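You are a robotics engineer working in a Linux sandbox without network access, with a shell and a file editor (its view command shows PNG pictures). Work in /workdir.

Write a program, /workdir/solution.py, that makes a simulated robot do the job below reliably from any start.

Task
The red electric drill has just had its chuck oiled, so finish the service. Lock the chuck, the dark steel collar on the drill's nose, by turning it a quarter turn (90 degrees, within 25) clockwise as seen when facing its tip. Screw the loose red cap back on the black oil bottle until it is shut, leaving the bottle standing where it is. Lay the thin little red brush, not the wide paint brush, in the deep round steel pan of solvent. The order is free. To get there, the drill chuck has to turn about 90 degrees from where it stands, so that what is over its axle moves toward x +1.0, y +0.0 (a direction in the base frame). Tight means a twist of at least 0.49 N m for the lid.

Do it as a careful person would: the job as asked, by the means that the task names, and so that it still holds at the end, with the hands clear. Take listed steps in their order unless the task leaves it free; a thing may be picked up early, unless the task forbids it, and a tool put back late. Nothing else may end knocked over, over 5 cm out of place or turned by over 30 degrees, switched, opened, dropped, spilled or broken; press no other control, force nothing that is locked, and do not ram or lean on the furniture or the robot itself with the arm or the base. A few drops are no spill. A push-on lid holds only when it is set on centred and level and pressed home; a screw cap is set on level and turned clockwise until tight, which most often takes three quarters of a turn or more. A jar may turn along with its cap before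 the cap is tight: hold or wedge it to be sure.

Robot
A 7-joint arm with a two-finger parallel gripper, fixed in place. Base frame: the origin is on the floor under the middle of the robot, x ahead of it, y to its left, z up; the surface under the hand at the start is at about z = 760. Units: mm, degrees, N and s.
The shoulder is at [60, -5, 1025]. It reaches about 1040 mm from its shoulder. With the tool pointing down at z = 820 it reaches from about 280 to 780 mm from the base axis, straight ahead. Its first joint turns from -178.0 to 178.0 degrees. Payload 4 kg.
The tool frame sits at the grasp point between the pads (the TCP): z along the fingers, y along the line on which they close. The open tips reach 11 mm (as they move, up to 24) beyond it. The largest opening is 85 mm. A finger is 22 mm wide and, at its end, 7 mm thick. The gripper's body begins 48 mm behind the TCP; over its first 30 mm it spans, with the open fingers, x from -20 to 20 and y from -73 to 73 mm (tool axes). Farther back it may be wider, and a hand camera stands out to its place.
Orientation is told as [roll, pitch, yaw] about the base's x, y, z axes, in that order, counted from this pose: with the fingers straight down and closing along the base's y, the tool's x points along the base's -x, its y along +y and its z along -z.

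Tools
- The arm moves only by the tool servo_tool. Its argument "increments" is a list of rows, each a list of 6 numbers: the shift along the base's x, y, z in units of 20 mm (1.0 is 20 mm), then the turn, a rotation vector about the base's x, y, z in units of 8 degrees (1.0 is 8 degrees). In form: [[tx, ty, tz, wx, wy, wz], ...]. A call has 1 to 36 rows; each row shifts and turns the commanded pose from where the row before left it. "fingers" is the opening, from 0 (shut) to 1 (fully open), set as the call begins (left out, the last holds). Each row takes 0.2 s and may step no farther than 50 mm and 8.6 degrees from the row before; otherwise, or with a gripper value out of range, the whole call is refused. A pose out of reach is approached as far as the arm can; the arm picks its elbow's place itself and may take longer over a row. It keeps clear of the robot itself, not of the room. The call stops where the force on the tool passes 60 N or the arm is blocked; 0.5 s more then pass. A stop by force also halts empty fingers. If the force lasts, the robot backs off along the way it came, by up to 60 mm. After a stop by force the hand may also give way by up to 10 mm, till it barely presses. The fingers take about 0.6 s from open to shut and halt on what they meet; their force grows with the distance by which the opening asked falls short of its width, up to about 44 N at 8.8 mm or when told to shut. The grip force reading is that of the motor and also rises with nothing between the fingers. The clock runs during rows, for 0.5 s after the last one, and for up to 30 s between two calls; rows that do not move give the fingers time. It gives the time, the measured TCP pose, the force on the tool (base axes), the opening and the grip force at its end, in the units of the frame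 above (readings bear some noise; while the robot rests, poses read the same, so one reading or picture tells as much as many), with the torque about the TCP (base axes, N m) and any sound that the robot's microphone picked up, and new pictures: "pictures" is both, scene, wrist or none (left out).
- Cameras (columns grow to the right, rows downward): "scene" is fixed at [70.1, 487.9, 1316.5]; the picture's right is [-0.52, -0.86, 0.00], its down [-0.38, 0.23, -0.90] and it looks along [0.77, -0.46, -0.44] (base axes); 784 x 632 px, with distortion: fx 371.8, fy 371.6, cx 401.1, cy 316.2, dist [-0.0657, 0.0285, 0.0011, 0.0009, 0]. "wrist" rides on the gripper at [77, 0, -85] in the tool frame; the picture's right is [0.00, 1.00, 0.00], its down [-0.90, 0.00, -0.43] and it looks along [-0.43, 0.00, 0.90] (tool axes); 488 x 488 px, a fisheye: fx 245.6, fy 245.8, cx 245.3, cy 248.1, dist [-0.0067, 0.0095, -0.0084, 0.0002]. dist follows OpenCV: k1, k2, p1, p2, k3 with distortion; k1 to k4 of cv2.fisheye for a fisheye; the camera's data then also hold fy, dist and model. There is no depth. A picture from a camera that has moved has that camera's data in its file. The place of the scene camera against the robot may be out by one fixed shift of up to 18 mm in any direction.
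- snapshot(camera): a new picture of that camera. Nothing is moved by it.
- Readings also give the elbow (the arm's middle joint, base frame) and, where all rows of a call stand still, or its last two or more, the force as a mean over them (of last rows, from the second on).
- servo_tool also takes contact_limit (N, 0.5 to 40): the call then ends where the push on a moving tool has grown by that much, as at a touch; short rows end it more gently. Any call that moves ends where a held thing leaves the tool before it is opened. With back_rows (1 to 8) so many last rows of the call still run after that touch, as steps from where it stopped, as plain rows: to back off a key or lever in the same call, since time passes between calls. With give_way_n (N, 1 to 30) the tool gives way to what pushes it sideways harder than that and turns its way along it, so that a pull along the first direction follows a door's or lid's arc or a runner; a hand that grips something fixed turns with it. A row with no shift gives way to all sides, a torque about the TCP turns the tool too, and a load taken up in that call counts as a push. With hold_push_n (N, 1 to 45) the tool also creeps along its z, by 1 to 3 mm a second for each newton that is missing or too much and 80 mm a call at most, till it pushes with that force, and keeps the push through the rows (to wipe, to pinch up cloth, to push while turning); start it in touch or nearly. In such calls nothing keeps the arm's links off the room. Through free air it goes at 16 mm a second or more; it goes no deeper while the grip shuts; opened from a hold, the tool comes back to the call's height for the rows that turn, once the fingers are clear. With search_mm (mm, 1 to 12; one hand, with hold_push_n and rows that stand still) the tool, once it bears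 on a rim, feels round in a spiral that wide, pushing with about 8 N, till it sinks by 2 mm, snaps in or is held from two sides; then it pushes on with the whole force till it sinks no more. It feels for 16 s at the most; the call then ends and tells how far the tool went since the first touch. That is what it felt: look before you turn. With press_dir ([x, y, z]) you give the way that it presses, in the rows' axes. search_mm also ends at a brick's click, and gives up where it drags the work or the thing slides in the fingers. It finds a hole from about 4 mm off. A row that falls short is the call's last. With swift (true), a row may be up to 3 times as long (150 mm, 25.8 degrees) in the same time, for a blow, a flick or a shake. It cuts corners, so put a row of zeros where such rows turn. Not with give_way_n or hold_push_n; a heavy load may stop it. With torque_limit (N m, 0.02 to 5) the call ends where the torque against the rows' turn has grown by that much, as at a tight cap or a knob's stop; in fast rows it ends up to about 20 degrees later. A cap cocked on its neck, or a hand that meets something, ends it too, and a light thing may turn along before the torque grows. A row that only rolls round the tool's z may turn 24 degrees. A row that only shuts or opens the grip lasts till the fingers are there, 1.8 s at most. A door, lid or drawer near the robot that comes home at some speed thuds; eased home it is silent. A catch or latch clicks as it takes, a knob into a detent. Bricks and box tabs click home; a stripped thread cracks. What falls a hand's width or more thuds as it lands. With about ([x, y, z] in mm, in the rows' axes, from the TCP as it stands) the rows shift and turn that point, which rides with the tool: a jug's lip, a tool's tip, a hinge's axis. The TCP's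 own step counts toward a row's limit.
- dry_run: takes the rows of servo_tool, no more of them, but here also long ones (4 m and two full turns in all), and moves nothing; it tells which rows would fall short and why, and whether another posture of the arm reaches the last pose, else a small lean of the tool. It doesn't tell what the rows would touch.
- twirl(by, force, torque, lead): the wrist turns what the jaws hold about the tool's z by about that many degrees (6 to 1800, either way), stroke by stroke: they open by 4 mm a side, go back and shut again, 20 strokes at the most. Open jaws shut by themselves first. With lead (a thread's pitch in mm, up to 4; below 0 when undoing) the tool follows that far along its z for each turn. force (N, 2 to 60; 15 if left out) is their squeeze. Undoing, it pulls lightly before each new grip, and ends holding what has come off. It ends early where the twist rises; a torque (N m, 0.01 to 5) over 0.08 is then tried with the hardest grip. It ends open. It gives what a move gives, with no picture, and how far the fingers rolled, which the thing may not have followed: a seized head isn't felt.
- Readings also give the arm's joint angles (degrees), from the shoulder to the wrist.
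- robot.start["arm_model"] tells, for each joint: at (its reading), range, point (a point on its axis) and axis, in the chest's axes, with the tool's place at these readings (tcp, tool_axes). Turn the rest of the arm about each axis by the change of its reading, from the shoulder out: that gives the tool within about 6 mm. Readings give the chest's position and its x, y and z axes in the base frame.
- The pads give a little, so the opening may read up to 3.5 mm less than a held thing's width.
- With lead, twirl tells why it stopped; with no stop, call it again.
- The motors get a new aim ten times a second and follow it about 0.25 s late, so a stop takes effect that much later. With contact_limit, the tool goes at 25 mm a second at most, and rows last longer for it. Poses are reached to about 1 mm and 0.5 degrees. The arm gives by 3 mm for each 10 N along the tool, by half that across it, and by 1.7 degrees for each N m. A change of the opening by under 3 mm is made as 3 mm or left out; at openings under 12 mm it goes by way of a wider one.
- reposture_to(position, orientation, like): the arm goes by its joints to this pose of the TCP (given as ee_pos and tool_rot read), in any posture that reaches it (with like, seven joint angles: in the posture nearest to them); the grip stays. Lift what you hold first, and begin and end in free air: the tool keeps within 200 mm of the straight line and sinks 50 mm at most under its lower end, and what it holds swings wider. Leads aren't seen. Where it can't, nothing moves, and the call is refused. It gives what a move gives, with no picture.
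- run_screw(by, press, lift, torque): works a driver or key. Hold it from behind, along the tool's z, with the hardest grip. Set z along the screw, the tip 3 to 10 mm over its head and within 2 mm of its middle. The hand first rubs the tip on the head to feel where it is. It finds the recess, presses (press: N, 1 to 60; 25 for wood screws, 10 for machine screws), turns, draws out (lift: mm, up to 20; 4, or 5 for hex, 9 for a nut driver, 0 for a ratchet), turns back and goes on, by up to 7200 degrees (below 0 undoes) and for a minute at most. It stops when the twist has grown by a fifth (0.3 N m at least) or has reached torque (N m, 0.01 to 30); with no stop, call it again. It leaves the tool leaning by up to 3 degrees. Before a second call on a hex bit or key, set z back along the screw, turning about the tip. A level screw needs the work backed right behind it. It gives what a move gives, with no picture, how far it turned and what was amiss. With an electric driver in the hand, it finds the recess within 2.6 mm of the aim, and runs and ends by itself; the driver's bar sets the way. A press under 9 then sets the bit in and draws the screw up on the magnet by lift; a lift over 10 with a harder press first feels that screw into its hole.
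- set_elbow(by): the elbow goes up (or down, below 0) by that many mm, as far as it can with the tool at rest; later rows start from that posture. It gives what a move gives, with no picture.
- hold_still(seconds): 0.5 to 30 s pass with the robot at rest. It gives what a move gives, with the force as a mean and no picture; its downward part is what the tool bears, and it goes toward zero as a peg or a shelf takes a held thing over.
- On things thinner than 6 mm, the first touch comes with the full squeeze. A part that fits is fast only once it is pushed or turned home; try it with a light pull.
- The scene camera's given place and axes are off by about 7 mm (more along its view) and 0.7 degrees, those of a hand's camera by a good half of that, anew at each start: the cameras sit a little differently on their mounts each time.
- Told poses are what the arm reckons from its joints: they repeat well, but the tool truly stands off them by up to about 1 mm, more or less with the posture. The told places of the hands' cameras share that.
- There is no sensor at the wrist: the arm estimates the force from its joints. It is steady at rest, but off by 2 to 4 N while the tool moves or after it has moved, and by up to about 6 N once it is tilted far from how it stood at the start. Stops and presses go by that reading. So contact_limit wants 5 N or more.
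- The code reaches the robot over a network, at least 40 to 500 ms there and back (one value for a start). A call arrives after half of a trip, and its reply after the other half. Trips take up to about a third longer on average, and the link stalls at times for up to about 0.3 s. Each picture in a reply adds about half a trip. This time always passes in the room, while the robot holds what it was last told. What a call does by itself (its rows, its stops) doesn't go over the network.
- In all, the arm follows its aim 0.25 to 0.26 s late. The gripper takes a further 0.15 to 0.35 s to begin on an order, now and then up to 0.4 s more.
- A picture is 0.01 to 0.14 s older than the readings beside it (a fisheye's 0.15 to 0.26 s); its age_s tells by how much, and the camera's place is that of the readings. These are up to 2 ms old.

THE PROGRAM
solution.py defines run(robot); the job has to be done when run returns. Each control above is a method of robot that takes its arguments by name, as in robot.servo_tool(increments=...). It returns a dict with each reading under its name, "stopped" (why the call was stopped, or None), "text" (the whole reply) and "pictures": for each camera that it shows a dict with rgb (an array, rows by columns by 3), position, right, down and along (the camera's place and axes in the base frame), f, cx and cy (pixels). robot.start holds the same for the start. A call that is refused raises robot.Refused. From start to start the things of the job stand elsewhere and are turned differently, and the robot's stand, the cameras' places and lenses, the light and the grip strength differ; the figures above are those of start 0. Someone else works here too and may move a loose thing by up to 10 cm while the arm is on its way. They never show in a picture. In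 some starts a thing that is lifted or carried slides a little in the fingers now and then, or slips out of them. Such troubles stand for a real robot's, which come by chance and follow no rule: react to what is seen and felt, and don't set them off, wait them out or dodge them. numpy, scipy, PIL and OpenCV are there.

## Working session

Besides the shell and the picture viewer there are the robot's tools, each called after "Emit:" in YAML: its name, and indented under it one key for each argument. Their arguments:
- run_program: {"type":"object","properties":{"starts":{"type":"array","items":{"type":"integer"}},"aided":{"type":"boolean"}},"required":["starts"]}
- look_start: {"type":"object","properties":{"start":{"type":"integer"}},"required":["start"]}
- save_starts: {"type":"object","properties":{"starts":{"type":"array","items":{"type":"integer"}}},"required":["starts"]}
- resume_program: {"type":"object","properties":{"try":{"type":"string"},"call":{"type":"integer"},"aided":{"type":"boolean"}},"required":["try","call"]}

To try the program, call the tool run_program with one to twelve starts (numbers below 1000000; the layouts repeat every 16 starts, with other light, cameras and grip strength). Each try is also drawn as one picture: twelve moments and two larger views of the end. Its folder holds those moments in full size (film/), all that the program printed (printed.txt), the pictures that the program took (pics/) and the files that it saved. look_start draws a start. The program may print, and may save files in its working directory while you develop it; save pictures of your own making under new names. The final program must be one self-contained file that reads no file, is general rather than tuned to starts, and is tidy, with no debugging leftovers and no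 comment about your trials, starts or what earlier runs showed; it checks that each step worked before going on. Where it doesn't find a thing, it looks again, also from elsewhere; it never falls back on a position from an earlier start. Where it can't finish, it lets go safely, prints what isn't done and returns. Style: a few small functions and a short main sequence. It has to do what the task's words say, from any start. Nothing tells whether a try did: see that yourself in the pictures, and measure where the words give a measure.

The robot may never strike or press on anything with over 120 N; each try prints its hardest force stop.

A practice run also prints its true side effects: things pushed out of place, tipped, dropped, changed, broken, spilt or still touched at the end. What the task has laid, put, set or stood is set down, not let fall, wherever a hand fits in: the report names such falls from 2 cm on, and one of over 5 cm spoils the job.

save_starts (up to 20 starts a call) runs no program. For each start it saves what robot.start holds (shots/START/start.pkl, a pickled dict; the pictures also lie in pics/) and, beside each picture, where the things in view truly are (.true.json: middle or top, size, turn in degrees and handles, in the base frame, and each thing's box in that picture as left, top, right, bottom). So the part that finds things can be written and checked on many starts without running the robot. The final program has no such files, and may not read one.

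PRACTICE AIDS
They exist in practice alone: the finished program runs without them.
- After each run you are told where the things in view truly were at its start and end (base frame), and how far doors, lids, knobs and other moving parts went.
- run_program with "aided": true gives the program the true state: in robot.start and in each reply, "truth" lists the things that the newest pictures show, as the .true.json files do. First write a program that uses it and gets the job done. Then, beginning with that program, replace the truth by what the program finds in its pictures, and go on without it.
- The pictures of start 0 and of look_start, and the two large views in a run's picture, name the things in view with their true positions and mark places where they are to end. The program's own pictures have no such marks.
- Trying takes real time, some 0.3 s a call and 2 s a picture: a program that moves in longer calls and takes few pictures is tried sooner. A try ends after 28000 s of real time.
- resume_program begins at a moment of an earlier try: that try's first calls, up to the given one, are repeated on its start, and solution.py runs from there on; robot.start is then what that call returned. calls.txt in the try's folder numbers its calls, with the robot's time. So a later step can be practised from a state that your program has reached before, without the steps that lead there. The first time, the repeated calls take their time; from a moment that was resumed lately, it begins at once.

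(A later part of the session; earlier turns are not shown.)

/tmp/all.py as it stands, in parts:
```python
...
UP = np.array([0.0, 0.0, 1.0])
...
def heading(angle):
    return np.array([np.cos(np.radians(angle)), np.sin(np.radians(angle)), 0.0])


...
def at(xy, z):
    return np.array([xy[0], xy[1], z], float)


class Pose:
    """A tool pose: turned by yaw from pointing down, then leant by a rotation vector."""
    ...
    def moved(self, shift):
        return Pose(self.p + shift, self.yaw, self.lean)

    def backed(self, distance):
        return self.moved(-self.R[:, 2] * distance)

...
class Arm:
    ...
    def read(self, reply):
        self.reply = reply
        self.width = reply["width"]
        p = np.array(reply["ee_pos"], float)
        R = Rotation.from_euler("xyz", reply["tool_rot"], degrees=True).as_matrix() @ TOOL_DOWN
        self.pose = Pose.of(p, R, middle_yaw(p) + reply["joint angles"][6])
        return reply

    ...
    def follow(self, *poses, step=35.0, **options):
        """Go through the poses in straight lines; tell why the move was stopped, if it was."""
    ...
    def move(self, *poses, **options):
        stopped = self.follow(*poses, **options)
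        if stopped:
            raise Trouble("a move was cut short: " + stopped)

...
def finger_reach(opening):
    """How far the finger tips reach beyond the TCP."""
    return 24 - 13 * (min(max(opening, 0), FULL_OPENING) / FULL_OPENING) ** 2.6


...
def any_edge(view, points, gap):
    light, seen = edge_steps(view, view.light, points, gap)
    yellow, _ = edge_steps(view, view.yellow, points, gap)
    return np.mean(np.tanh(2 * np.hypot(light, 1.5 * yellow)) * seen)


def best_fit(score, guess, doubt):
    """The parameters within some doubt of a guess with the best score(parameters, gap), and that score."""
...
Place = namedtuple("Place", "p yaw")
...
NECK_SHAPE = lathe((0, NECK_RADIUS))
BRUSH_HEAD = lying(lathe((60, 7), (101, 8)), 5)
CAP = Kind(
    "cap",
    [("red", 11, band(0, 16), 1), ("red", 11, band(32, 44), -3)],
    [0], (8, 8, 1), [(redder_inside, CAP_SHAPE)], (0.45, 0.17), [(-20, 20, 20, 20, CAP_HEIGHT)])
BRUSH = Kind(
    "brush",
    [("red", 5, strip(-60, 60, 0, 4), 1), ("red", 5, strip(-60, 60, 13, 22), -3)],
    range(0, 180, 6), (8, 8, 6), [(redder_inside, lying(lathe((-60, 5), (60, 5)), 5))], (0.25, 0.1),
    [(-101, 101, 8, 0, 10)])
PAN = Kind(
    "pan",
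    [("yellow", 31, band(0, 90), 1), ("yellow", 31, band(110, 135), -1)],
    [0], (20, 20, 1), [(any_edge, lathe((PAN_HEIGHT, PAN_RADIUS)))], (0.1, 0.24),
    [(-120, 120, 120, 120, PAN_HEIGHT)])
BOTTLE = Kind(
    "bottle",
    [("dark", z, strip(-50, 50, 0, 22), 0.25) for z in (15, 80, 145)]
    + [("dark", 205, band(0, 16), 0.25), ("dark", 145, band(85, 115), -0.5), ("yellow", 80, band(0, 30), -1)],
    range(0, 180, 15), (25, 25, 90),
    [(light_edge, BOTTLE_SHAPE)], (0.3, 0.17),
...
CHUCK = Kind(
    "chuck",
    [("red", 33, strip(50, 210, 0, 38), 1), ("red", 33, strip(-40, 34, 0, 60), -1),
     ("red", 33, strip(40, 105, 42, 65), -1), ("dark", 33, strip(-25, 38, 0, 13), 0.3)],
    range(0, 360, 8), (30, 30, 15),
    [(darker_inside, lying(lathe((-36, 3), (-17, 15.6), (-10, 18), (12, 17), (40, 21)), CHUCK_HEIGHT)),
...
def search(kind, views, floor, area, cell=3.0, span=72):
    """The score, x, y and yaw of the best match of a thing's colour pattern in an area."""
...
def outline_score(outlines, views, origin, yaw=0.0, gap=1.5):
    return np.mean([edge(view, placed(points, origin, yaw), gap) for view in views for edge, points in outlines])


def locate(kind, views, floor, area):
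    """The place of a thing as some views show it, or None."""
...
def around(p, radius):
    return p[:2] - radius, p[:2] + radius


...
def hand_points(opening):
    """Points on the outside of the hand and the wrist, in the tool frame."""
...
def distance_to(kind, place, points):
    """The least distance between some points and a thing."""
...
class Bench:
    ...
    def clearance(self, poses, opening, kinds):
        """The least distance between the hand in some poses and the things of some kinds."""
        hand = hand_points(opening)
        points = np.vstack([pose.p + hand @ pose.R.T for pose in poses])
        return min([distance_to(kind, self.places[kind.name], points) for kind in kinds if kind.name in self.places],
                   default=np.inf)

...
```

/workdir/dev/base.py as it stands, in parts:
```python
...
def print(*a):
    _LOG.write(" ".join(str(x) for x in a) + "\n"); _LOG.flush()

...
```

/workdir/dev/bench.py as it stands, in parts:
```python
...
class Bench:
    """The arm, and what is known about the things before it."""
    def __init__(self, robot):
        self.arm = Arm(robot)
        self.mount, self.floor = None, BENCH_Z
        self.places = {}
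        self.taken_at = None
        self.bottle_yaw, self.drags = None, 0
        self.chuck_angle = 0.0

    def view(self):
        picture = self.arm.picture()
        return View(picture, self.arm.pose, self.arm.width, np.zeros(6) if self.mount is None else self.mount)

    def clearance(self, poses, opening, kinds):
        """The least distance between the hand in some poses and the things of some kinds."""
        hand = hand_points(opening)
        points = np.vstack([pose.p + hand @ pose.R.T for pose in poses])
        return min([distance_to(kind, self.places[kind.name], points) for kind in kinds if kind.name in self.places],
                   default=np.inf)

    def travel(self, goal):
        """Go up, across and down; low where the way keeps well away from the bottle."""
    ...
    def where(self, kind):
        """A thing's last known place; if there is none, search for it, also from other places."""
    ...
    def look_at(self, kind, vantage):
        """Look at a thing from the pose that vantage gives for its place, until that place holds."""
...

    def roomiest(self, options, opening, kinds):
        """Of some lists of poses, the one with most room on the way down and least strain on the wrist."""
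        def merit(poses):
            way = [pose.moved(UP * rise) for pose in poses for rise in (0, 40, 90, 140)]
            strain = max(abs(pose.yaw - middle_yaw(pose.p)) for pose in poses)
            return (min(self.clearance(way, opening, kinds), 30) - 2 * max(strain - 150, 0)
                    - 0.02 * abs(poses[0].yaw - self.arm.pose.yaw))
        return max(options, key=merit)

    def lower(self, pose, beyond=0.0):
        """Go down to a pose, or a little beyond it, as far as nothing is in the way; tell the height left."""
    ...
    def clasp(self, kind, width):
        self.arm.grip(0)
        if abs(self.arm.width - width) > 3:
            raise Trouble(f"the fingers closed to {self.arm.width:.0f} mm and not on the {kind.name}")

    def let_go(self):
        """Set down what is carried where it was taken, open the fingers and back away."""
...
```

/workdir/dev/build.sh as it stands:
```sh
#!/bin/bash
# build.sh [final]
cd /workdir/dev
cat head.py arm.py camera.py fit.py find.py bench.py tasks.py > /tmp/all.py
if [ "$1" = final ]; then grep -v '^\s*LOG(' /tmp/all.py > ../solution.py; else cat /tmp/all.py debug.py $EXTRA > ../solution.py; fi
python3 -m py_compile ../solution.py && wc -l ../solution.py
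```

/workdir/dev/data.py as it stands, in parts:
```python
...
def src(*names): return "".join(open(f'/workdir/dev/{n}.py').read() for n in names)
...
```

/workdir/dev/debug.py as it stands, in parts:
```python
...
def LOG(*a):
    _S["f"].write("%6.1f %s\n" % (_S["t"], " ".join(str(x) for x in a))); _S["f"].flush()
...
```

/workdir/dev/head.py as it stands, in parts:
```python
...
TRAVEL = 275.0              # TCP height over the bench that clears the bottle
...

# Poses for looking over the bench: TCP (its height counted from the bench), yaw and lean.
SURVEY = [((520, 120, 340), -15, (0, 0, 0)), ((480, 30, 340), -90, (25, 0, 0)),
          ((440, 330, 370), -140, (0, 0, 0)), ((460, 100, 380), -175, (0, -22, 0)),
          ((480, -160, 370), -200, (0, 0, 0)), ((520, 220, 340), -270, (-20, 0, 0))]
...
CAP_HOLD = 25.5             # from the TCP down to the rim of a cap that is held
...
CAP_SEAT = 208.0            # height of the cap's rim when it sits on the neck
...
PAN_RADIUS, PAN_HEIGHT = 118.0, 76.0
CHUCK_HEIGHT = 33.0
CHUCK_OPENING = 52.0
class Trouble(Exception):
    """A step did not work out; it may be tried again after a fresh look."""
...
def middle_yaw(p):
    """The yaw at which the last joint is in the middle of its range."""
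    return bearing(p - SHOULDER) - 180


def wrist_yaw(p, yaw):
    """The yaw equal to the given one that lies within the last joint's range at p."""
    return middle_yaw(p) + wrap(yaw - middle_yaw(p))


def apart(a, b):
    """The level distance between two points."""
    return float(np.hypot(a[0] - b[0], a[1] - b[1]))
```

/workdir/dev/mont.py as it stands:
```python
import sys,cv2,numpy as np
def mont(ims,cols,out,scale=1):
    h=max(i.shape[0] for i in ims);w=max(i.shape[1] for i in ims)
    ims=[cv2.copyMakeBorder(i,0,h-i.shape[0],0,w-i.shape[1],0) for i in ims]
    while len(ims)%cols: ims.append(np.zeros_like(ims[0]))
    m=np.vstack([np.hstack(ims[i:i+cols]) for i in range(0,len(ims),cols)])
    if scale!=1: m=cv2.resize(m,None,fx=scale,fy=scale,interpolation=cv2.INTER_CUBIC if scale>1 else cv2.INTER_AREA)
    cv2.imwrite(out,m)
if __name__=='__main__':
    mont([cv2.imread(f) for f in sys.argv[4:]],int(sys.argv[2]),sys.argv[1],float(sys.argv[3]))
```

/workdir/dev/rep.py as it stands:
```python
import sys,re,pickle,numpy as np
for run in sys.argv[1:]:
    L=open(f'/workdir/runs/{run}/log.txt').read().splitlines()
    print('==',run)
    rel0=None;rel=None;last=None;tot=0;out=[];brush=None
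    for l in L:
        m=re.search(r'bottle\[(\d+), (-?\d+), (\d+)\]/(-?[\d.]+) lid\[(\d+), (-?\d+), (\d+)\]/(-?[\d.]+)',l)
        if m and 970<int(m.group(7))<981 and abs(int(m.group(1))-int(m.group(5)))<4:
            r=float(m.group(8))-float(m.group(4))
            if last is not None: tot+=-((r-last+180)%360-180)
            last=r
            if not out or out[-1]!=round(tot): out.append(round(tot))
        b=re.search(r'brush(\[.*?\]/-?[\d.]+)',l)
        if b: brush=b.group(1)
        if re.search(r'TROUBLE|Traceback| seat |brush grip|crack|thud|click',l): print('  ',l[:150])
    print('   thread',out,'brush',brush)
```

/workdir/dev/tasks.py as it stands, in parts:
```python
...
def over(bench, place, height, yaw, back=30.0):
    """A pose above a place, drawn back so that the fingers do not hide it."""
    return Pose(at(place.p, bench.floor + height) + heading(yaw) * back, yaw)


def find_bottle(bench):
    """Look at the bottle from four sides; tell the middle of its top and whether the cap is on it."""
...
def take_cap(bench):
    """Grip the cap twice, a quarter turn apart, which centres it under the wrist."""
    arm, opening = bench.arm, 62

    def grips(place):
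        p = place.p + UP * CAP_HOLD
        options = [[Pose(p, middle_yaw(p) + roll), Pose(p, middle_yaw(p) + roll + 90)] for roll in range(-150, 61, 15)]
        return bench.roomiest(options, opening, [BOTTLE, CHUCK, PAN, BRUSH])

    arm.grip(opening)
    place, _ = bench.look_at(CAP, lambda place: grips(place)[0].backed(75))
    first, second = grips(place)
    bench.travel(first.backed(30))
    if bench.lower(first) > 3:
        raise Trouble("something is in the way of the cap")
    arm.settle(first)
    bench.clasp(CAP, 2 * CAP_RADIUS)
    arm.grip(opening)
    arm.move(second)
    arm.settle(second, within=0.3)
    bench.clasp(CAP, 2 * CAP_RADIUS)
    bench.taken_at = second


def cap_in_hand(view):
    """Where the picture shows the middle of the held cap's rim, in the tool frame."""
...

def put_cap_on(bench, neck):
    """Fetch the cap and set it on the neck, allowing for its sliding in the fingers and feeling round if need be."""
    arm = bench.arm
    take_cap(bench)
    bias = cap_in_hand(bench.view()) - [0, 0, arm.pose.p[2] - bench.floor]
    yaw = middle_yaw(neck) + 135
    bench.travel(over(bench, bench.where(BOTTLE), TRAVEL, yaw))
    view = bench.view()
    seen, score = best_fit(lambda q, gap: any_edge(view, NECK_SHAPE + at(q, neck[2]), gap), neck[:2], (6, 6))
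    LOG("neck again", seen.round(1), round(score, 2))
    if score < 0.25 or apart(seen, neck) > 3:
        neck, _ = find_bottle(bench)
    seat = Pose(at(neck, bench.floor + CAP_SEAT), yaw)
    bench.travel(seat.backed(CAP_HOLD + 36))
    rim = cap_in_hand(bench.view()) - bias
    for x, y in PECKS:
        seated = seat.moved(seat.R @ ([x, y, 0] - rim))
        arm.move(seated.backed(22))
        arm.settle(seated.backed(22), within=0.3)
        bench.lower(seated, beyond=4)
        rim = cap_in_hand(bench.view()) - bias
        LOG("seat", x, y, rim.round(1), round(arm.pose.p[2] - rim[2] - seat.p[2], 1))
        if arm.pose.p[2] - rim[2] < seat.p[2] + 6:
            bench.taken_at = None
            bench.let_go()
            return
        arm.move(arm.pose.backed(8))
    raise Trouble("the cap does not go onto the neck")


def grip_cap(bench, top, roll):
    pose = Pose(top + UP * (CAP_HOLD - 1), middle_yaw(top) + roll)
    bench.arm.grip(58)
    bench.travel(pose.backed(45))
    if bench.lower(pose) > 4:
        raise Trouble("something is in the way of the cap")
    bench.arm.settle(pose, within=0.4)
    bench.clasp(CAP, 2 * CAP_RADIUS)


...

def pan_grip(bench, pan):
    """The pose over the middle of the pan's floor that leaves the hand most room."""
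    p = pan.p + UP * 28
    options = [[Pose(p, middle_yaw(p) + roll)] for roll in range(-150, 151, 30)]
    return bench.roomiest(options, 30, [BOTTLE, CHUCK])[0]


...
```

```bash
cd /workdir/dev && cat > /tmp/mc.py <<'E'
import sys,json,glob,re; sys.path.insert(0,'/workdir/dev')
from data import *
exec(src('head','arm','camera','fit','find','bench'))
lay={}
for f in glob.glob('/workdir/runs/01[1-5]_start*/log.txt'):
    n=int(re.search(r'start(\d+)',f).group(1))%16
    d={}
    for l in open(f):
        for k,a,b in re.findall(r'(\w+)\[(.*?)\]/(-?[\d.]+)',l):
            d.setdefault(k,(np.array(a.split(','),float),float(b)))
    lay[n]=d
print(sorted(lay))
class B(Bench):
    def __init__(s): pass
rng=np.random.default_rng(0); res=[]
for n,d in lay.items():
    b=B(); b.places={'bottle':Place(at(d['bottle'][0],760),d['bottle'][1]),'pan':Place(at(d['pan'][0],760),0),'chuck':Place(at(d['chuck'][0],760),90)}
    for k in range(60):
        c=at(d['brush'][0],760)+heading(rng.uniform(0,360))*rng.uniform(45,100); yaw=d['brush'][1]
        pts=c+np.linspace(-101,101,21)[:,None]*heading(yaw)+UP*5
        if min(distance_to(K,b.places[K.name],pts)+(8 if K is PAN else 0) for K in (BOTTLE,PAN,CHUCK))<6: continue
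        def cl(s,flip,pitch=0,roll=0,op=32):
            tip=c+heading(yaw)*s
            lean=heading(yaw+90)*pitch+heading(yaw)*roll
            p=Pose(tip+UP*(11*abs(np.sin(np.radians(pitch)))+3*(roll!=0)),yaw+flip,lean).backed(finger_reach(op))
            hp=p.p+hand_points(op)@p.R.T
            if (hp[:,2]<757).any() and pitch: return -99
            return b.clearance([p.moved(UP*r) for r in (0,20,40,90,140)],op,[BOTTLE,PAN,CHUCK])
        a0=max(cl(0,f) for f in (0,180))
        a1=max(cl(s,f) for f in (0,180) for s in (-70,-45,-20,0,30))
        a2=a1 if a1>5 else max(cl(s,f,0,r,24) for f in (0,180) for s in (-70,-45,-20,0,30) for r in (0,-12,12))
        a3=a2 if a2>5 else max(cl(s,f,p,r,24) for f in (0,180) for s in (-70,-45,-20,0,30) for r in (0,-12,12) for p in (0,-20,20,-40,40))
        res.append((n,a0,a1,a2,a3))
res=np.array(res); print(len(res))
for t in (5,0,-8): print(t,(res[:,1:]<t).mean(0).round(3))
print([(int(n),round((res[res[:,0]==n,2]<0).mean(),2)) for n in sorted(lay)])
E
python3 /tmp/mc.py
```

```text
[0, 1, 2, 3, 4, 5, 6, 7, 8, 9, 10, 11, 12, 13, 14, 15]
931
5 [0.079 0.017 0.006 0.   ]
0 [0.061 0.015 0.004 0.   ]
-8 [0.041 0.009 0.    0.   ]
[(0, np.float64(0.0)), (1, np.float64(0.0)), (2, np.float64(0.07)), (3, np.float64(0.05)), (4, np.float64(0.0)), (5, np.float64(0.0)), (6, np.float64(0.0)), (7, np.float64(0.0)), (8, np.float64(0.0)), (9, np.float64(0.0)), (10, np.float64(0.0)), (11, np.float64(0.09)), (12, np.float64(0.0)), (13, np.float64(0.04)), (14, np.float64(0.0)), (15, np.float64(0.0))]
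```

```bash
cd /workdir/dev && python3 - <<'E'
s=open('tasks.py').read()
a=s.index('def put_cap_on'); b=s.index('def grip_cap')
s=s[:a]+'''def seat_cap(bench, seat, bias):
    """Dab the cap on the neck along a spiral until it sinks, allowing for any slide in the fingers."""
    arm = bench.arm
    bench.travel(seat.backed(CAP_HOLD + 36))
    for dab in range(26):
        rim = cap_in_hand(bench.view()) - bias
        LOG("seat", dab, rim.round(1), round(arm.pose.p[2] - rim[2] - seat.p[2], 1))
        if arm.pose.p[2] - rim[2] < seat.p[2] + 6:
            return
        seated = seat.moved(heading(137.5 * dab) * 0.65 * np.sqrt(dab) - seat.R @ rim)
        above = seated.backed(NECK_DEPTH + 4)
        clear = arm.pose.backed(max(above.p[2] - arm.pose.p[2], 0))
        arm.follow(clear, above, seated.backed(-4), step=3, contact_limit=6)
    raise Trouble("the cap does not go onto the neck")


def put_cap_on(bench, neck):
    take_cap(bench)
    bias = cap_in_hand(bench.view()) - UP * (bench.arm.pose.p[2] - bench.floor)
    yaw = middle_yaw(neck) + 135
    bench.travel(over(bench, bench.where(BOTTLE), TRAVEL, yaw))
    view = bench.view()
    seen, score = best_fit(lambda q, gap: any_edge(view, NECK_SHAPE + at(q, neck[2]), gap), neck[:2], (6, 6))
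    LOG("neck again", seen.round(1), round(score, 2))
    if score < 0.25 or apart(seen, neck) > 3:
        neck, _ = find_bottle(bench)
    seat_cap(bench, Pose(at(neck, bench.floor + CAP_SEAT), yaw), bias)
    bench.taken_at = None
    bench.let_go()


'''+s[b:]
s=s.replace('''    bench.taken_at = second
''','''    bench.taken_at = second
    del bench.places[CAP.name]
''')
a=s.index('def pan_grip')
s=s[:a]+'''def pan_grip(bench, pan, overhang=0.0):
    """The roomiest pose that lays the brush, whose middle is some way along the tool's x, on the pan's floor."""
    yaws = middle_yaw(pan.p) + np.arange(-150, 151, 30)
    options = [[Pose(pan.p + UP * 28 + heading(yaw) * overhang, yaw)] for yaw in yaws]
    return bench.roomiest(options, 30, [BOTTLE, CHUCK])[0]


def inspect_pan(bench):
    return bench.look_at(PAN, lambda pan: over(bench, pan, 150, pan_grip(bench, pan).yaw, back=40))


def brush_in_pan(bench):
    pan, view = inspect_pan(bench)
    return locate(BRUSH, [view], bench.floor + 5, around(pan.p, 50)) is not None


def take_brush(bench):
    """Pinch the handle where there is room, the tips just off the bench; tell the overhang along the tool's x."""
    arm, opening, others = bench.arm, 32, [BOTTLE, CHUCK, PAN, CAP]

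    def grip(p, yaw):
        options = [[Pose(p + UP * finger_reach(opening), wrist_yaw(p, yaw + flip))] for flip in (0, 180)]
        return bench.roomiest(options, opening, others)[0]

    arm.grip(opening)
    handle, view = bench.look_at(BRUSH, lambda handle: grip(*handle).backed(110))
    head = max((handle.yaw, handle.yaw + 180),
               key=lambda yaw: outline_score([(any_edge, BRUSH_HEAD)], [view], handle.p, yaw))
    middle = handle.p + heading(head) * 20
    shifts = [shift for shift in BRUSH_GRIPS if shift not in bench.blocked_grips] or BRUSH_GRIPS
    poses = {shift: grip(middle + heading(head) * shift, head) for shift in shifts}
    shift = max(shifts, key=lambda shift: min(bench.room([poses[shift]], opening, others), 10))
    pose = poses[shift]
    LOG("brush grip", pose.p.round(1), round(head), shift, round(bench.room([pose], opening, others)))
    bench.travel(pose.backed(PAN_HEIGHT))
    if bench.lower(pose, beyond=8) > 5:
        bench.blocked_grips.append(shift)
        raise Trouble("something is in the way of the brush")
    arm.move(arm.pose.backed(2.5))
    bench.clasp(BRUSH, 10)
    bench.taken_at = arm.pose
    return (middle - pose.p) @ pose.R[:, 0]


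def soak_brush(bench):
    arm = bench.arm
    if brush_in_pan(bench):
        return
    overhang = take_brush(bench)
    pan, _ = inspect_pan(bench)
    pose = pan_grip(bench, pan, overhang)
    bench.travel(pose.backed(PAN_HEIGHT + 5))
    if bench.lower(pose, beyond=8) > 10:
        raise Trouble("the brush does not get down to the pan's floor")
    bench.taken_at = None
    arm.move(arm.pose.backed(1.5))
    bench.let_go()
    if not brush_in_pan(bench):
        raise Trouble("the brush is not in the pan")


# ---------------------------------------------------------------- the job

def succeeds(step, bench):
    try:
        step(bench)
        return True
    except (Trouble, bench.arm.robot.Refused) as trouble:
        print(f"{step.__name__}: {trouble}")
        LOG("TROUBLE", trouble)
        return False


def attempt(step, bench, tries=5):
    """Try a step until it has worked, letting go and looking over the bench afresh after each trouble."""
    for _ in range(tries):
        if succeeds(step, bench):
            return True
        succeeds(Bench.let_go, bench)
        succeeds(Bench.survey, bench)
    return False


def run(robot):
    bench = Bench(robot)
    succeeds(Bench.unfold, bench)
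    jobs = {"the bottle is not shut": shut_bottle, "the chuck is not locked": lock_chuck,
            "the brush is not in the pan": soak_brush}
    undone = [lack for lack, step in jobs.items() if not attempt(step, bench)]
    succeeds(Bench.park, bench)
    print("Not done: " + "; ".join(undone) if undone else "The service is finished.")
'''
open('tasks.py','w').write(s)

s=open('head.py').read()
import re
s=re.sub(r'PECKS = .*\n','NECK_DEPTH = 18.0           # how far the cap sinks from the mouth to that seat\n',s)
s=s.replace("CHUCK_HEIGHT = 33.0","BRUSH_GRIPS = (0, -25, 30, -45, -65)    # from the brush's middle towards its head, best first\nCHUCK_HEIGHT = 33.0")
s=s.replace("# Poses for looking","HOME = (480, -60, 1130), -100     # TCP and yaw, clear of everything\n\n# Poses for looking")
open('head.py','w').write(s)

s=open('bench.py').read()
s=s.replace('''        self.chuck_angle = 0.0
''','''        self.chuck_angle = 0.0
        self.blocked_grips = []

    def unfold(self):
        """Bring the arm into the posture, elbow up, in which the last joint has its whole range to offer."""
        (x, y, z), yaw, _ = SURVEY[0]
        self.arm.read(self.arm.robot.reposture_to(position=[x, y, self.floor + z], orientation=[0, 0, yaw],
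                                                  like=[15, 25, 0, 65, 0, 90, 150]))

    def park(self):
        self.travel(Pose(*HOME))
''')
s=s.replace('''    def roomiest(self''','''    def room(self, poses, opening, kinds):
        """The hand's clearance in some poses and on the way down to them."""
        return self.clearance([pose.moved(UP * rise) for pose in poses for rise in (0, 20, 40, 90, 140)], opening, kinds)

    def roomiest(self''')
s=s.replace('''            way = [pose.moved(UP * rise) for pose in poses for rise in (0, 40, 90, 140)]
            strain''','''            strain''').replace("min(self.clearance(way, opening, kinds), 30)","min(self.room(poses, opening, kinds), 30)")
open('bench.py','w').write(s)
E
cat > x3.py <<'E'
BRUSH_GRIPS = (-65,)
E
EXTRA=x3.py ./build.sh
```

```text
1002 ../solution.py
```

Emit:
run_program:
  starts: [18,19,21,29]
  aided: true

```text
start 18: the program ran to its end; ended at 361 s after 249 calls; force stops 0; side effects: none; picture: runs/016_start18/film.png
truly, at the start (base frame, mm): drill chuck middle [600.0, 331.0, 793.0], turned to -0.0 degrees (shut 0.0, open 360.0); motor oil bottle middle [570.0, 171.0, 871.0], turned -113.0 degrees; small grease brush middle [423.0, 207.0, 765.0], turned 77.0 degrees; parts wash pan middle [578.0, -90.0, 798.0], turned -13.0 degrees; lid middle [370.0, 330.0, 771.0], turned -90.0 degrees; spark plug middle [350.0, 550.0, 810.0], turned -70.0 degrees; cylinder head middle [350.0, 550.0, 782.0], turned -70.0 degrees
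truly, at the end (base frame, mm): drill chuck middle [600.0, 331.0, 793.0], turned to -90.2 degrees (shut 0.0, open 360.0); motor oil bottle middle [570.0, 169.0, 871.0], turned -113.0 degrees; parts wash pan middle [578.0, -90.0, 798.0], turned -13.0 degrees; lid middle [570.0, 169.0, 976.0], turned -37.0 degrees
truly, parts that move: drill chuck turns from 0 (shut) to 360 (open) degrees: -0 at the start, -90.2 to -0 on the way, -90.2 at the end; drill trigger slides from 0 (shut) to 6 (open) mm: -0 at the start, -0 to -0 on the way, -0 at the end; lever roller turns from 0 (shut) to 360 (open) degrees: 0.1 at the start, 0.1 to 0.1 on the way, 0.1 at the end; roller lever turns from 0 (shut) to 18 (open) degrees: 0.1 at the start, 0.1 to 0.1 on the way, 0.1 at the end; selector wheel turns from -36 (shut) to 36 (open) degrees: 0 at the start, 0 to 0 on the way, 0 at the end
The service is finished.

start 19: the program ran to its end; ended at 326 s after 224 calls; force stops 0; side effects: none; picture: runs/016_start19/film.png
truly, at the start (base frame, mm): drill chuck middle [650.0, 331.0, 793.0], turned to -0.0 degrees (shut 0.0, open 360.0); motor oil bottle middle [602.0, 206.0, 871.0], turned 85.0 degrees; small grease brush middle [626.0, 49.0, 765.0], turned -168.0 degrees; parts wash pan middle [572.0, -248.0, 798.0], turned 174.0 degrees
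truly, at the end (base frame, mm): drill chuck middle [650.0, 330.0, 793.0], turned to -92.0 degrees (shut 0.0, open 360.0); motor oil bottle middle [602.0, 203.0, 871.0], turned 88.0 degrees; parts wash pan middle [572.0, -248.0, 798.0], turned 174.0 degrees; lid middle [602.0, 203.0, 976.0], turned -21.0 degrees
truly, parts that move: drill chuck turns from 0 (shut) to 360 (open) degrees: -0 at the start, -92 to -0 on the way, -92 at the end; drill trigger slides from 0 (shut) to 6 (open) mm: -0 at the start, -0 to -0 on the way, -0 at the end; roller lever turns from 0 (shut) to 18 (open) degrees: 0.1 at the start, 0.1 to 0.1 on the way, 0.1 at the end; lever roller turns from 0 (shut) to 360 (open) degrees: 0.1 at the start, 0.1 to 0.1 on the way, 0.1 at the end; selector wheel turns from -36 (shut) to 36 (open) degrees: 0 at the start, 0 to 0 on the way, 0 at the end
The service is finished.

start 21: the program ran to its end; ended at 397 s after 253 calls; force stops 0; side effects: none; picture: runs/016_start21/film.png
truly, at the start (base frame, mm): drill chuck middle [600.0, 381.0, 793.0], turned to -0.0 degrees (shut 0.0, open 360.0); motor oil bottle middle [627.0, 270.0, 871.0], turned -10.0 degrees; small grease brush middle [360.0, 319.0, 765.0], turned -13.0 degrees; parts wash pan middle [553.0, -14.0, 798.0], turned -75.0 degrees
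truly, at the end (base frame, mm): drill chuck middle [600.0, 381.0, 793.0], turned to -92.7 degrees (shut 0.0, open 360.0); motor oil bottle middle [628.0, 269.0, 871.0], turned -8.0 degrees; parts wash pan middle [553.0, -14.0, 798.0], turned -75.0 degrees; lid middle [628.0, 269.0, 976.0], turned 52.0 degrees
truly, parts that move: drill chuck turns from 0 (shut) to 360 (open) degrees: -0 at the start, -92.7 to -0 on the way, -92.7 at the end; drill trigger slides from 0 (shut) to 6 (open) mm: -0 at the start, -0 to -0 on the way, -0 at the end; roller lever turns from 0 (shut) to 18 (open) degrees: 0.1 at the start, 0.1 to 0.1 on the way, 0.1 at the end; lever roller turns from 0 (shut) to 360 (open) degrees: 0.1 at the start, 0.1 to 0.1 on the way, 0.1 at the end; selector wheel turns from -36 (shut) to 36 (open) degrees: 0 at the start, 0 to 0 on the way, 0 at the end
The service is finished.

start 29: the program ran to its end; ended at 421 s after 277 calls; force stops 0; side effects: none; picture: runs/016_start29/film.png
truly, at the start (base frame, mm): drill chuck middle [650.0, 381.0, 793.0], turned to -0.0 degrees (shut 0.0, open 360.0); motor oil bottle middle [611.0, 219.0, 871.0], turned 30.0 degrees; small grease brush middle [453.0, -5.0, 765.0], turned 122.0 degrees; parts wash pan middle [652.0, -64.0, 798.0], turned 100.0 degrees; lid middle [420.0, 380.0, 771.0], turned -90.0 degrees
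truly, at the end (base frame, mm): drill chuck middle [649.0, 380.0, 793.0], turned to -91.0 degrees (shut 0.0, open 360.0); motor oil bottle middle [616.0, 216.0, 871.0], turned 29.0 degrees; parts wash pan middle [656.0, -65.0, 798.0], turned 100.0 degrees; lid middle [616.0, 216.0, 976.0], turned -27.0 degrees
truly, parts that move: drill chuck turns from 0 (shut) to 360 (open) degrees: -0 at the start, -91 to -0 on the way, -91 at the end; drill trigger slides from 0 (shut) to 6 (open) mm: -0 at the start, -0 to -0 on the way, -0 at the end; roller lever turns from 0 (shut) to 18 (open) degrees: 0.1 at the start, 0.1 to 0.1 on the way, 0.1 at the end; selector wheel turns from -36 (shut) to 36 (open) degrees: 0 at the start, 0 to 0 on the way, 0 at the end; lever roller turns from 0 (shut) to 360 (open) degrees: 0.1 at the start, 0.1 to 0.1 on the way, 0.1 at the end
soak_brush: something is in the way of the brush
The service is finished.
```

```bash
cd /workdir; ls; ls runs | tail -30; python3 dev/rep.py 016_start18 016_start19 016_start21 016_start29
```

```text
__pycache__
dev
pics
runs
shots
solution.py
start0
011_start1
011_start14
012_start4
012_start8
013_start4
013_start8
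014_start0
014_start12
014_start14
014_start2
014_start3
014_start5
014_start6
014_start9
015_start16
015_start18
015_start19
015_start20
015_start21
015_start22
015_start23
015_start24
015_start26
015_start27
015_start29
015_start31
016_start18
016_start19
016_start21
016_start29
== 016_start18
     89.4 seat 0 [ 0.2  0.  24.9] 36.4
     93.4 seat 1 [ 0.2  0.  24.7] 14.9
     96.9 seat 2 [-0.   0.  24.7] 15.4
    101.7 seat 3 [-0.1  0.  25. ] -0.7
    328.8 brush grip [408.7 143.4 783.2] 77 -65 49
   thread [0, 48, 96, 144, 192, 241, 259, 258, 261, 262, 263, 262, 263] brush [579, -90, 769]/80.0
== 016_start19
     89.3 seat 0 [ 0.   0.  23.7] 37.1
     94.6 seat 1 [ 0.2  0.  24. ] -0.5
    292.9 brush grip [689.8  61.5 783.9] 192 -65 42
   thread [0, 48, 95, 143, 192, 240, 256, 257, 258, 257, 258] brush [573, -250, 769]/-176.0
== 016_start21
     99.6 seat 0 [ 0.1  0.  25.6] 36.2
    104.0 seat 1 [ 0.4  0.  25.4] 15.4
    108.7 seat 2 [ 0.5  0.  25.6] -0.3
    362.2 brush grip [297.6 334.5 782.8] 347 -65 172
   thread [0, 48, 96, 144, 193, 241, 255, 257, 256, 258, 257, 258, 257, 258] brush [550, -13, 769]/-31.0
== 016_start29
     91.3 seat 0 [ 0.5  0.  25.4] 36.4
     96.2 seat 1 [ 0.7  0.  24.9] -0.5
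    334.7 brush grip [489.  -61.6 783.8] 122 -65 -13
    344.6 TROUBLE something is in the way of the brush
    386.6 brush grip [486.9 -61.2 783.8] 122 -65 -10
   thread [0, 48, 96, 144, 193, 240, 254, 255, 257, 259, 258] brush [656, -66, 769]/113.0
```

```bash
cd /workdir; dev/build.sh final; wc solution.py; sed -n 1,330p solution.py
```

```text
955 ../solution.py
  955  5262 41620 solution.py
"""Finish the drill service: brush into the solvent, cap on the oil bottle, chuck locked.

Units are mm, degrees, N and N m, in the robot's base frame. Everything is found
with the wrist camera, whose mounting is first calibrated on the grain of the bench.
"""
from collections import namedtuple

import cv2
import numpy as np
from scipy.optimize import differential_evolution, least_squares, minimize
from scipy.spatial.transform import Rotation

UP = np.array([0.0, 0.0, 1.0])
TOOL_DOWN = np.diag([-1.0, 1.0, -1.0])
SHOULDER = np.array([60.0, 0.0, 1025.0])
WRIST_BACK = 310.0          # from the TCP back to the wrist joint
WRIST_REACH = 722.0         # from the shoulder to the wrist joint, elbow still bent
FULL_OPENING = 85.0
BENCH_Z = 760.0             # first guess, measured anew at each start
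TRAVEL = 275.0              # TCP height over the bench that clears the bottle
LOW_TRAVEL = 130.0          # and one that clears everything else
WORK_AREA = (230, -520), (900, 700)

HOME = (480, -60, 1130), -100     # TCP and yaw, clear of everything

# Poses for looking over the bench: TCP (its height counted from the bench), yaw and lean.
SURVEY = [((520, 120, 340), -15, (0, 0, 0)), ((480, 30, 340), -90, (25, 0, 0)),
          ((440, 330, 370), -140, (0, 0, 0)), ((460, 100, 380), -175, (0, -22, 0)),
          ((480, -160, 370), -200, (0, 0, 0)), ((520, 220, 340), -270, (-20, 0, 0))]

CAP_RADIUS, CAP_HEIGHT = 19.6, 22.0
CAP_HOLD = 25.5             # from the TCP down to the rim of a cap that is held
NECK_RADIUS, NECK_HEIGHT = 16.6, 211.0
CAP_SEAT = 208.0            # height of the cap's rim when it sits on the neck
NECK_DEPTH = 18.0           # how far the cap sinks from the mouth to that seat
SCREW_PUSH, SCREW_TORQUE = 26.0, 0.8
DRAGS = 5                   # strokes at the full twist after which the cap counts as tight
PAN_RADIUS, PAN_HEIGHT = 118.0, 76.0
BRUSH_GRIPS = (0, -25, 30, -45, -65)    # from the brush's middle towards its head, best first
CHUCK_HEIGHT = 33.0
CHUCK_OPENING = 52.0


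class Trouble(Exception):
    """A step did not work out; it may be tried again after a fresh look."""


# ---------------------------------------------------------------- geometry

def turn(rotvec):
    return Rotation.from_rotvec(rotvec, degrees=True).as_matrix()


def heading(angle):
    return np.array([np.cos(np.radians(angle)), np.sin(np.radians(angle)), 0.0])


def bearing(v):
    return float(np.degrees(np.arctan2(v[1], v[0])))


def wrap(angle, period=360.0):
    return (angle + period / 2) % period - period / 2


def at(xy, z):
    return np.array([xy[0], xy[1], z], float)


class Pose:
    """A tool pose: turned by yaw from pointing down, then leant by a rotation vector."""

    def __init__(self, p, yaw, lean=(0.0, 0.0, 0.0)):
        self.p, self.yaw, self.lean = np.array(p, float), float(yaw), np.array(lean, float)
        self.R = turn(self.lean) @ turn(UP * self.yaw) @ TOOL_DOWN

    @staticmethod
    def of(p, R, yaw_hint):
        """The pose with these tool axes; of its equal yaws, the one nearest to the hint."""
        axis = np.cross(R[:, 2], UP)
        lean = axis / max(np.linalg.norm(axis), 1e-9) * np.degrees(np.arccos(min(-R[2, 2], 1.0)))
        return Pose(p, yaw_hint + wrap(bearing(-(turn(-lean) @ R)[:, 0]) - yaw_hint), lean)

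    def turned(self, rotvec, about):
        return Pose.of(about + turn(rotvec) @ (self.p - about), turn(rotvec) @ self.R, self.yaw + rotvec[2])

    def moved(self, shift):
        return Pose(self.p + shift, self.yaw, self.lean)

    def backed(self, distance):
        return self.moved(-self.R[:, 2] * distance)

    def towards(self, other, part):
        return Pose(self.p + (other.p - self.p) * part, self.yaw + (other.yaw - self.yaw) * part,
                    self.lean + (other.lean - self.lean) * part)

    def stretch(self):
        return np.linalg.norm(self.backed(WRIST_BACK).p - SHOULDER)

    def within_reach(self):
        """The same pose, leant towards the robot by as much as the arm's length requires."""
        pose, axis = self, heading(bearing(self.p - SHOULDER) - 90)
        for extra in range(1, 60):
            if pose.stretch() <= WRIST_REACH:
                break
            pose = Pose(self.p, self.yaw, self.lean + axis * extra)
        return pose


def middle_yaw(p):
    """The yaw at which the last joint is in the middle of its range."""
    return bearing(p - SHOULDER) - 180


def wrist_yaw(p, yaw):
    """The yaw equal to the given one that lies within the last joint's range at p."""
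    return middle_yaw(p) + wrap(yaw - middle_yaw(p))


def apart(a, b):
    """The level distance between two points."""
    return float(np.hypot(a[0] - b[0], a[1] - b[1]))


# ---------------------------------------------------------------- arm

class Arm:
    """The robot's controls in terms of absolute poses."""

    def __init__(self, robot):
        self.robot = robot
        self.read(robot.start)

    def read(self, reply):
        self.reply = reply
        self.width = reply["width"]
        p = np.array(reply["ee_pos"], float)
        R = Rotation.from_euler("xyz", reply["tool_rot"], degrees=True).as_matrix() @ TOOL_DOWN
        self.pose = Pose.of(p, R, middle_yaw(p) + reply["joint angles"][6])
        return reply

    def servo(self, rows, **options):
        """Run rows of [shift in mm, turn in degrees]; tell why they were stopped, if they were."""
        rows = (np.array(rows, float) / [20, 20, 20, 8, 8, 8]).tolist()
        for first in range(0, len(rows), 36):
            reply = self.read(self.robot.servo_tool(increments=rows[first:first + 36], **options))
            if reply["stopped"]:
                return reply["stopped"]
        return None

    def rest(self, rows=1, **options):
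        return self.servo(np.zeros((rows, 6)), **options)

    def follow(self, *poses, step=35.0, **options):
        """Go through the poses in straight lines; tell why the move was stopped, if it was."""
        rows, last = [], self.pose
        for pose in poses:
            angle = abs(pose.yaw - last.yaw) + np.linalg.norm(pose.lean - last.lean)
            count = int(max(np.linalg.norm(pose.p - last.p) / step, angle / 8)) + 1
            way = [last.towards(pose, k / count) for k in range(count + 1)]
            rows += [np.r_[b.p - a.p, Rotation.from_matrix(b.R @ a.R.T).as_rotvec(degrees=True)]
                     for a, b in zip(way, way[1:])]
            last = pose
        return self.servo(rows, **options)

    def move(self, *poses, **options):
        stopped = self.follow(*poses, **options)
        if stopped:
            raise Trouble("a move was cut short: " + stopped)

    def settle(self, pose, within=0.5):
        """Take out what is left of the servo's error at a pose that is almost reached."""
        for _ in range(5):
            askew = np.degrees(np.linalg.norm(self.pose.R - pose.R)) / np.sqrt(2)
            if np.linalg.norm(pose.p - self.pose.p) < within and askew < 0.6 * within:
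                return
            self.move(pose, step=10)

    def grip(self, opening):
        self.rest(fingers=min(opening / FULL_OPENING, 1.0))

    def picture(self, camera="wrist"):
        self.rest()
        return self.robot.snapshot(camera=camera)["pictures"][camera]


# ---------------------------------------------------------------- camera

def sample(image, uv):
    """Bilinear look-up of an image at an array of pixel positions."""
    flat = np.asarray(uv, np.float32).reshape(-1, uv.shape[-2], 2)
    values = cv2.remap(image, flat, None, cv2.INTER_LINEAR, borderMode=cv2.BORDER_CONSTANT)
    return values.reshape(uv.shape[:-1] + image.shape[2:])


class View:
    """A picture of the wrist camera, with the camera's pose corrected for its mounting."""

    def __init__(self, picture, tool, opening, mount):
        self.tool, self.opening = tool, opening
        self.focal = np.array([picture["f"], picture["fy"]])
        self.centre = np.array([picture["cx"], picture["cy"]])
        self.dist = np.array(picture["dist"], float)
        axes = np.array([picture["right"], picture["down"], picture["along"]], float).T
        self.told = np.array(picture["position"], float), Rotation.from_matrix(axes).as_matrix()
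        self.remount(mount)
        self.free = self.past_the_hand(picture["rgb"].shape)
        rgb = cv2.GaussianBlur(picture["rgb"].astype(np.float32), (0, 0), 0.6)
        grey = np.median(rgb[self.free > 0], axis=0)
        self.colour = rgb / grey.astype(np.float32)
        r, g, b = cv2.split(self.colour)
        self.light = np.log((r + g + b) / 3 + 0.08)
        self.red = (r - np.maximum(g, b)) / (r + 0.15)
        self.yellow = (np.minimum(r, g) - b) / (g + 0.15)

    def remount(self, mount):
        """Apply a shift and a turn, both in the camera's own axes, to its told pose."""
        eye, axes = self.told
        self.eye, self.axes = eye + axes @ mount[:3], axes @ turn(mount[3:6])

    def bend(self, angle):
        return 1 + np.polyval(self.dist[::-1], angle ** 2) * angle ** 2

    def project(self, points):
        q = (points - self.eye) @ self.axes
        off = np.hypot(q[..., 0], q[..., 1]) + 1e-9
        angle = np.minimum(np.arctan2(off, q[..., 2]), 1.5)
        return q[..., :2] * (angle * self.bend(angle) / off)[..., None] * self.focal + self.centre

    def rays(self, uv):
        m = (uv - self.centre) / self.focal
        angle = off = np.hypot(m[..., 0], m[..., 1]) + 1e-9
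        for _ in range(4):
            angle = off / self.bend(angle)
        return np.concatenate([m * (np.sin(angle) / off)[..., None], np.cos(angle)[..., None]], -1) @ self.axes.T

    def on_plane(self, uv, z):
        rays = self.rays(uv)
        return self.eye + rays * ((z - self.eye[2]) / rays[..., 2])[..., None]

    def past_the_hand(self, shape):
        """Mask of the pixels that show the room, and not the gripper or the lens's rim."""
        rays = self.rays(np.dstack(np.meshgrid(np.arange(shape[1]), np.arange(shape[0]))))
        in_lens = rays @ self.axes[:, 2] > np.cos(np.radians(61))
        eye, rays = (self.eye - self.tool.p) @ self.tool.R, rays @ self.tool.R
        front = eye + rays * ((14 - eye[0]) / np.minimum(rays[..., 0], -1e-6))[..., None]
        back = eye + rays * ((-14 - eye[0]) / np.minimum(rays[..., 0], -1e-6))[..., None]
        beyond = front[..., 2] > finger_reach(self.opening) + 6
        between = (np.abs(back[..., 1]) < self.opening / 2 - 4) & (front[..., 2] > -26)
        return (in_lens & (beyond | between)).astype(np.float32)


def finger_reach(opening):
    """How far the finger tips reach beyond the TCP."""
    return 24 - 13 * (min(max(opening, 0), FULL_OPENING) / FULL_OPENING) ** 2.6


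class Grid:
    """A level raster onto which pictures are mapped."""

    def __init__(self, low, high, cell, z):
        self.low, self.cell, self.z = np.array(low, float), cell, z
        x, y = np.meshgrid(np.arange(low[0], high[0], cell), np.arange(low[1], high[1], cell))
        self.points = np.dstack([x, y, np.full_like(x, z)]).astype(float)

    def map(self, view, image):
        return sample(image, view.project(self.points))

    def place(self, cells):
        xy = self.low + np.asarray(cells, float) * self.cell
        return np.concatenate([xy, np.full(xy.shape[:-1] + (1,), self.z)], -1)


def grain(view, grid):
    """The bench's grain as seen from straight above, and where it is seen well."""
    light = grid.map(view, view.light)
    steep = (view.eye[2] - grid.z) / np.linalg.norm(grid.points - view.eye, axis=2) > 0.6
    plain = (grid.map(view, view.free) > 0.99) & steep & (grid.map(view, view.red) < 0.2) & (light > -0.9)
    detail = cv2.GaussianBlur(light, (0, 0), 1.0) - cv2.GaussianBlur(light, (0, 0), 5.0)
    return np.tanh(detail * 8), cv2.blur(plain.astype(np.float32), (31, 31)) > 0.97


def match_grain(first, second, search, half=14):
    """Pairs of cells at which two maps of the grain show the same spot."""
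    both = (first[1] & second[1]).astype(np.uint8)
    edge = half + search
    both[:edge] = both[-edge:] = both[:, :edge] = both[:, -edge:] = 0
    corners = cv2.goodFeaturesToTrack(first[0], 90, 0.01, 14, mask=both, blockSize=15)
    pairs = []
    for x, y in ([] if corners is None else corners[:, 0].astype(int)):
        fit = cv2.matchTemplate(second[0][y - edge:y + edge + 1, x - edge:x + edge + 1],
                                first[0][y - half:y + half + 1, x - half:x + half + 1], cv2.TM_CCOEFF_NORMED)
        _, best, _, (i, j) = cv2.minMaxLoc(fit)
        if best > 0.6 and 0 < i < 2 * search and 0 < j < 2 * search:
            sub = [(a - c) / (2 * (a - 2 * b + c) - 1e-9) for a, b, c in (fit[j, i - 1:i + 2], fit[j - 1:j + 2, i])]
            pairs.append([[x, y], [x + i - search + sub[0], y + j - search + sub[1]]])
    return np.reshape(pairs, (-1, 2, 2))


def calibrate(views, bench):
    """The camera's mounting error and the bench's height that make all views of the grain agree."""
    start = np.r_[np.zeros(6), bench]
    best, spread = start, np.array([3, 3, 7, 0.4, 0.4, 0.4, 20])
    for search in (16, 4):
        grid = Grid(WORK_AREA[0], WORK_AREA[1], 1.6, best[6])
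        maps = [grain(view, grid) for view in views]
        ties = []
        for i, a in enumerate(views):
            for j, b in enumerate(views[:i]):
                spots = grid.place(match_grain(maps[i], maps[j], search))
                ties.append((a, a.project(spots[:, 0]), b, b.project(spots[:, 1])))

        def gaps(x):
            for view in views:
                view.remount(x)
            return np.vstack([a.on_plane(u, x[6]) - b.on_plane(v, x[6]) for a, u, b, v in ties])[:, :2]

        for scale in (4.0, 0.7):
            best = least_squares(lambda x: np.r_[gaps(x).ravel(), (x - start) / spread], best,
                                 loss="cauchy", f_scale=scale, x_scale=spread).x
        agreeing = int(np.sum(np.linalg.norm(gaps(best), axis=1) < 1.5))
    return best[:6], best[6], agreeing


# ---------------------------------------------------------------- fitting outlines

def rings(*sections, count=32):
    """Points on level sections, each given as (height, half length, half width, squareness)."""
    angle = np.linspace(0, 2 * np.pi, count, endpoint=False)
    c, s = np.cos(angle), np.sin(angle)
```

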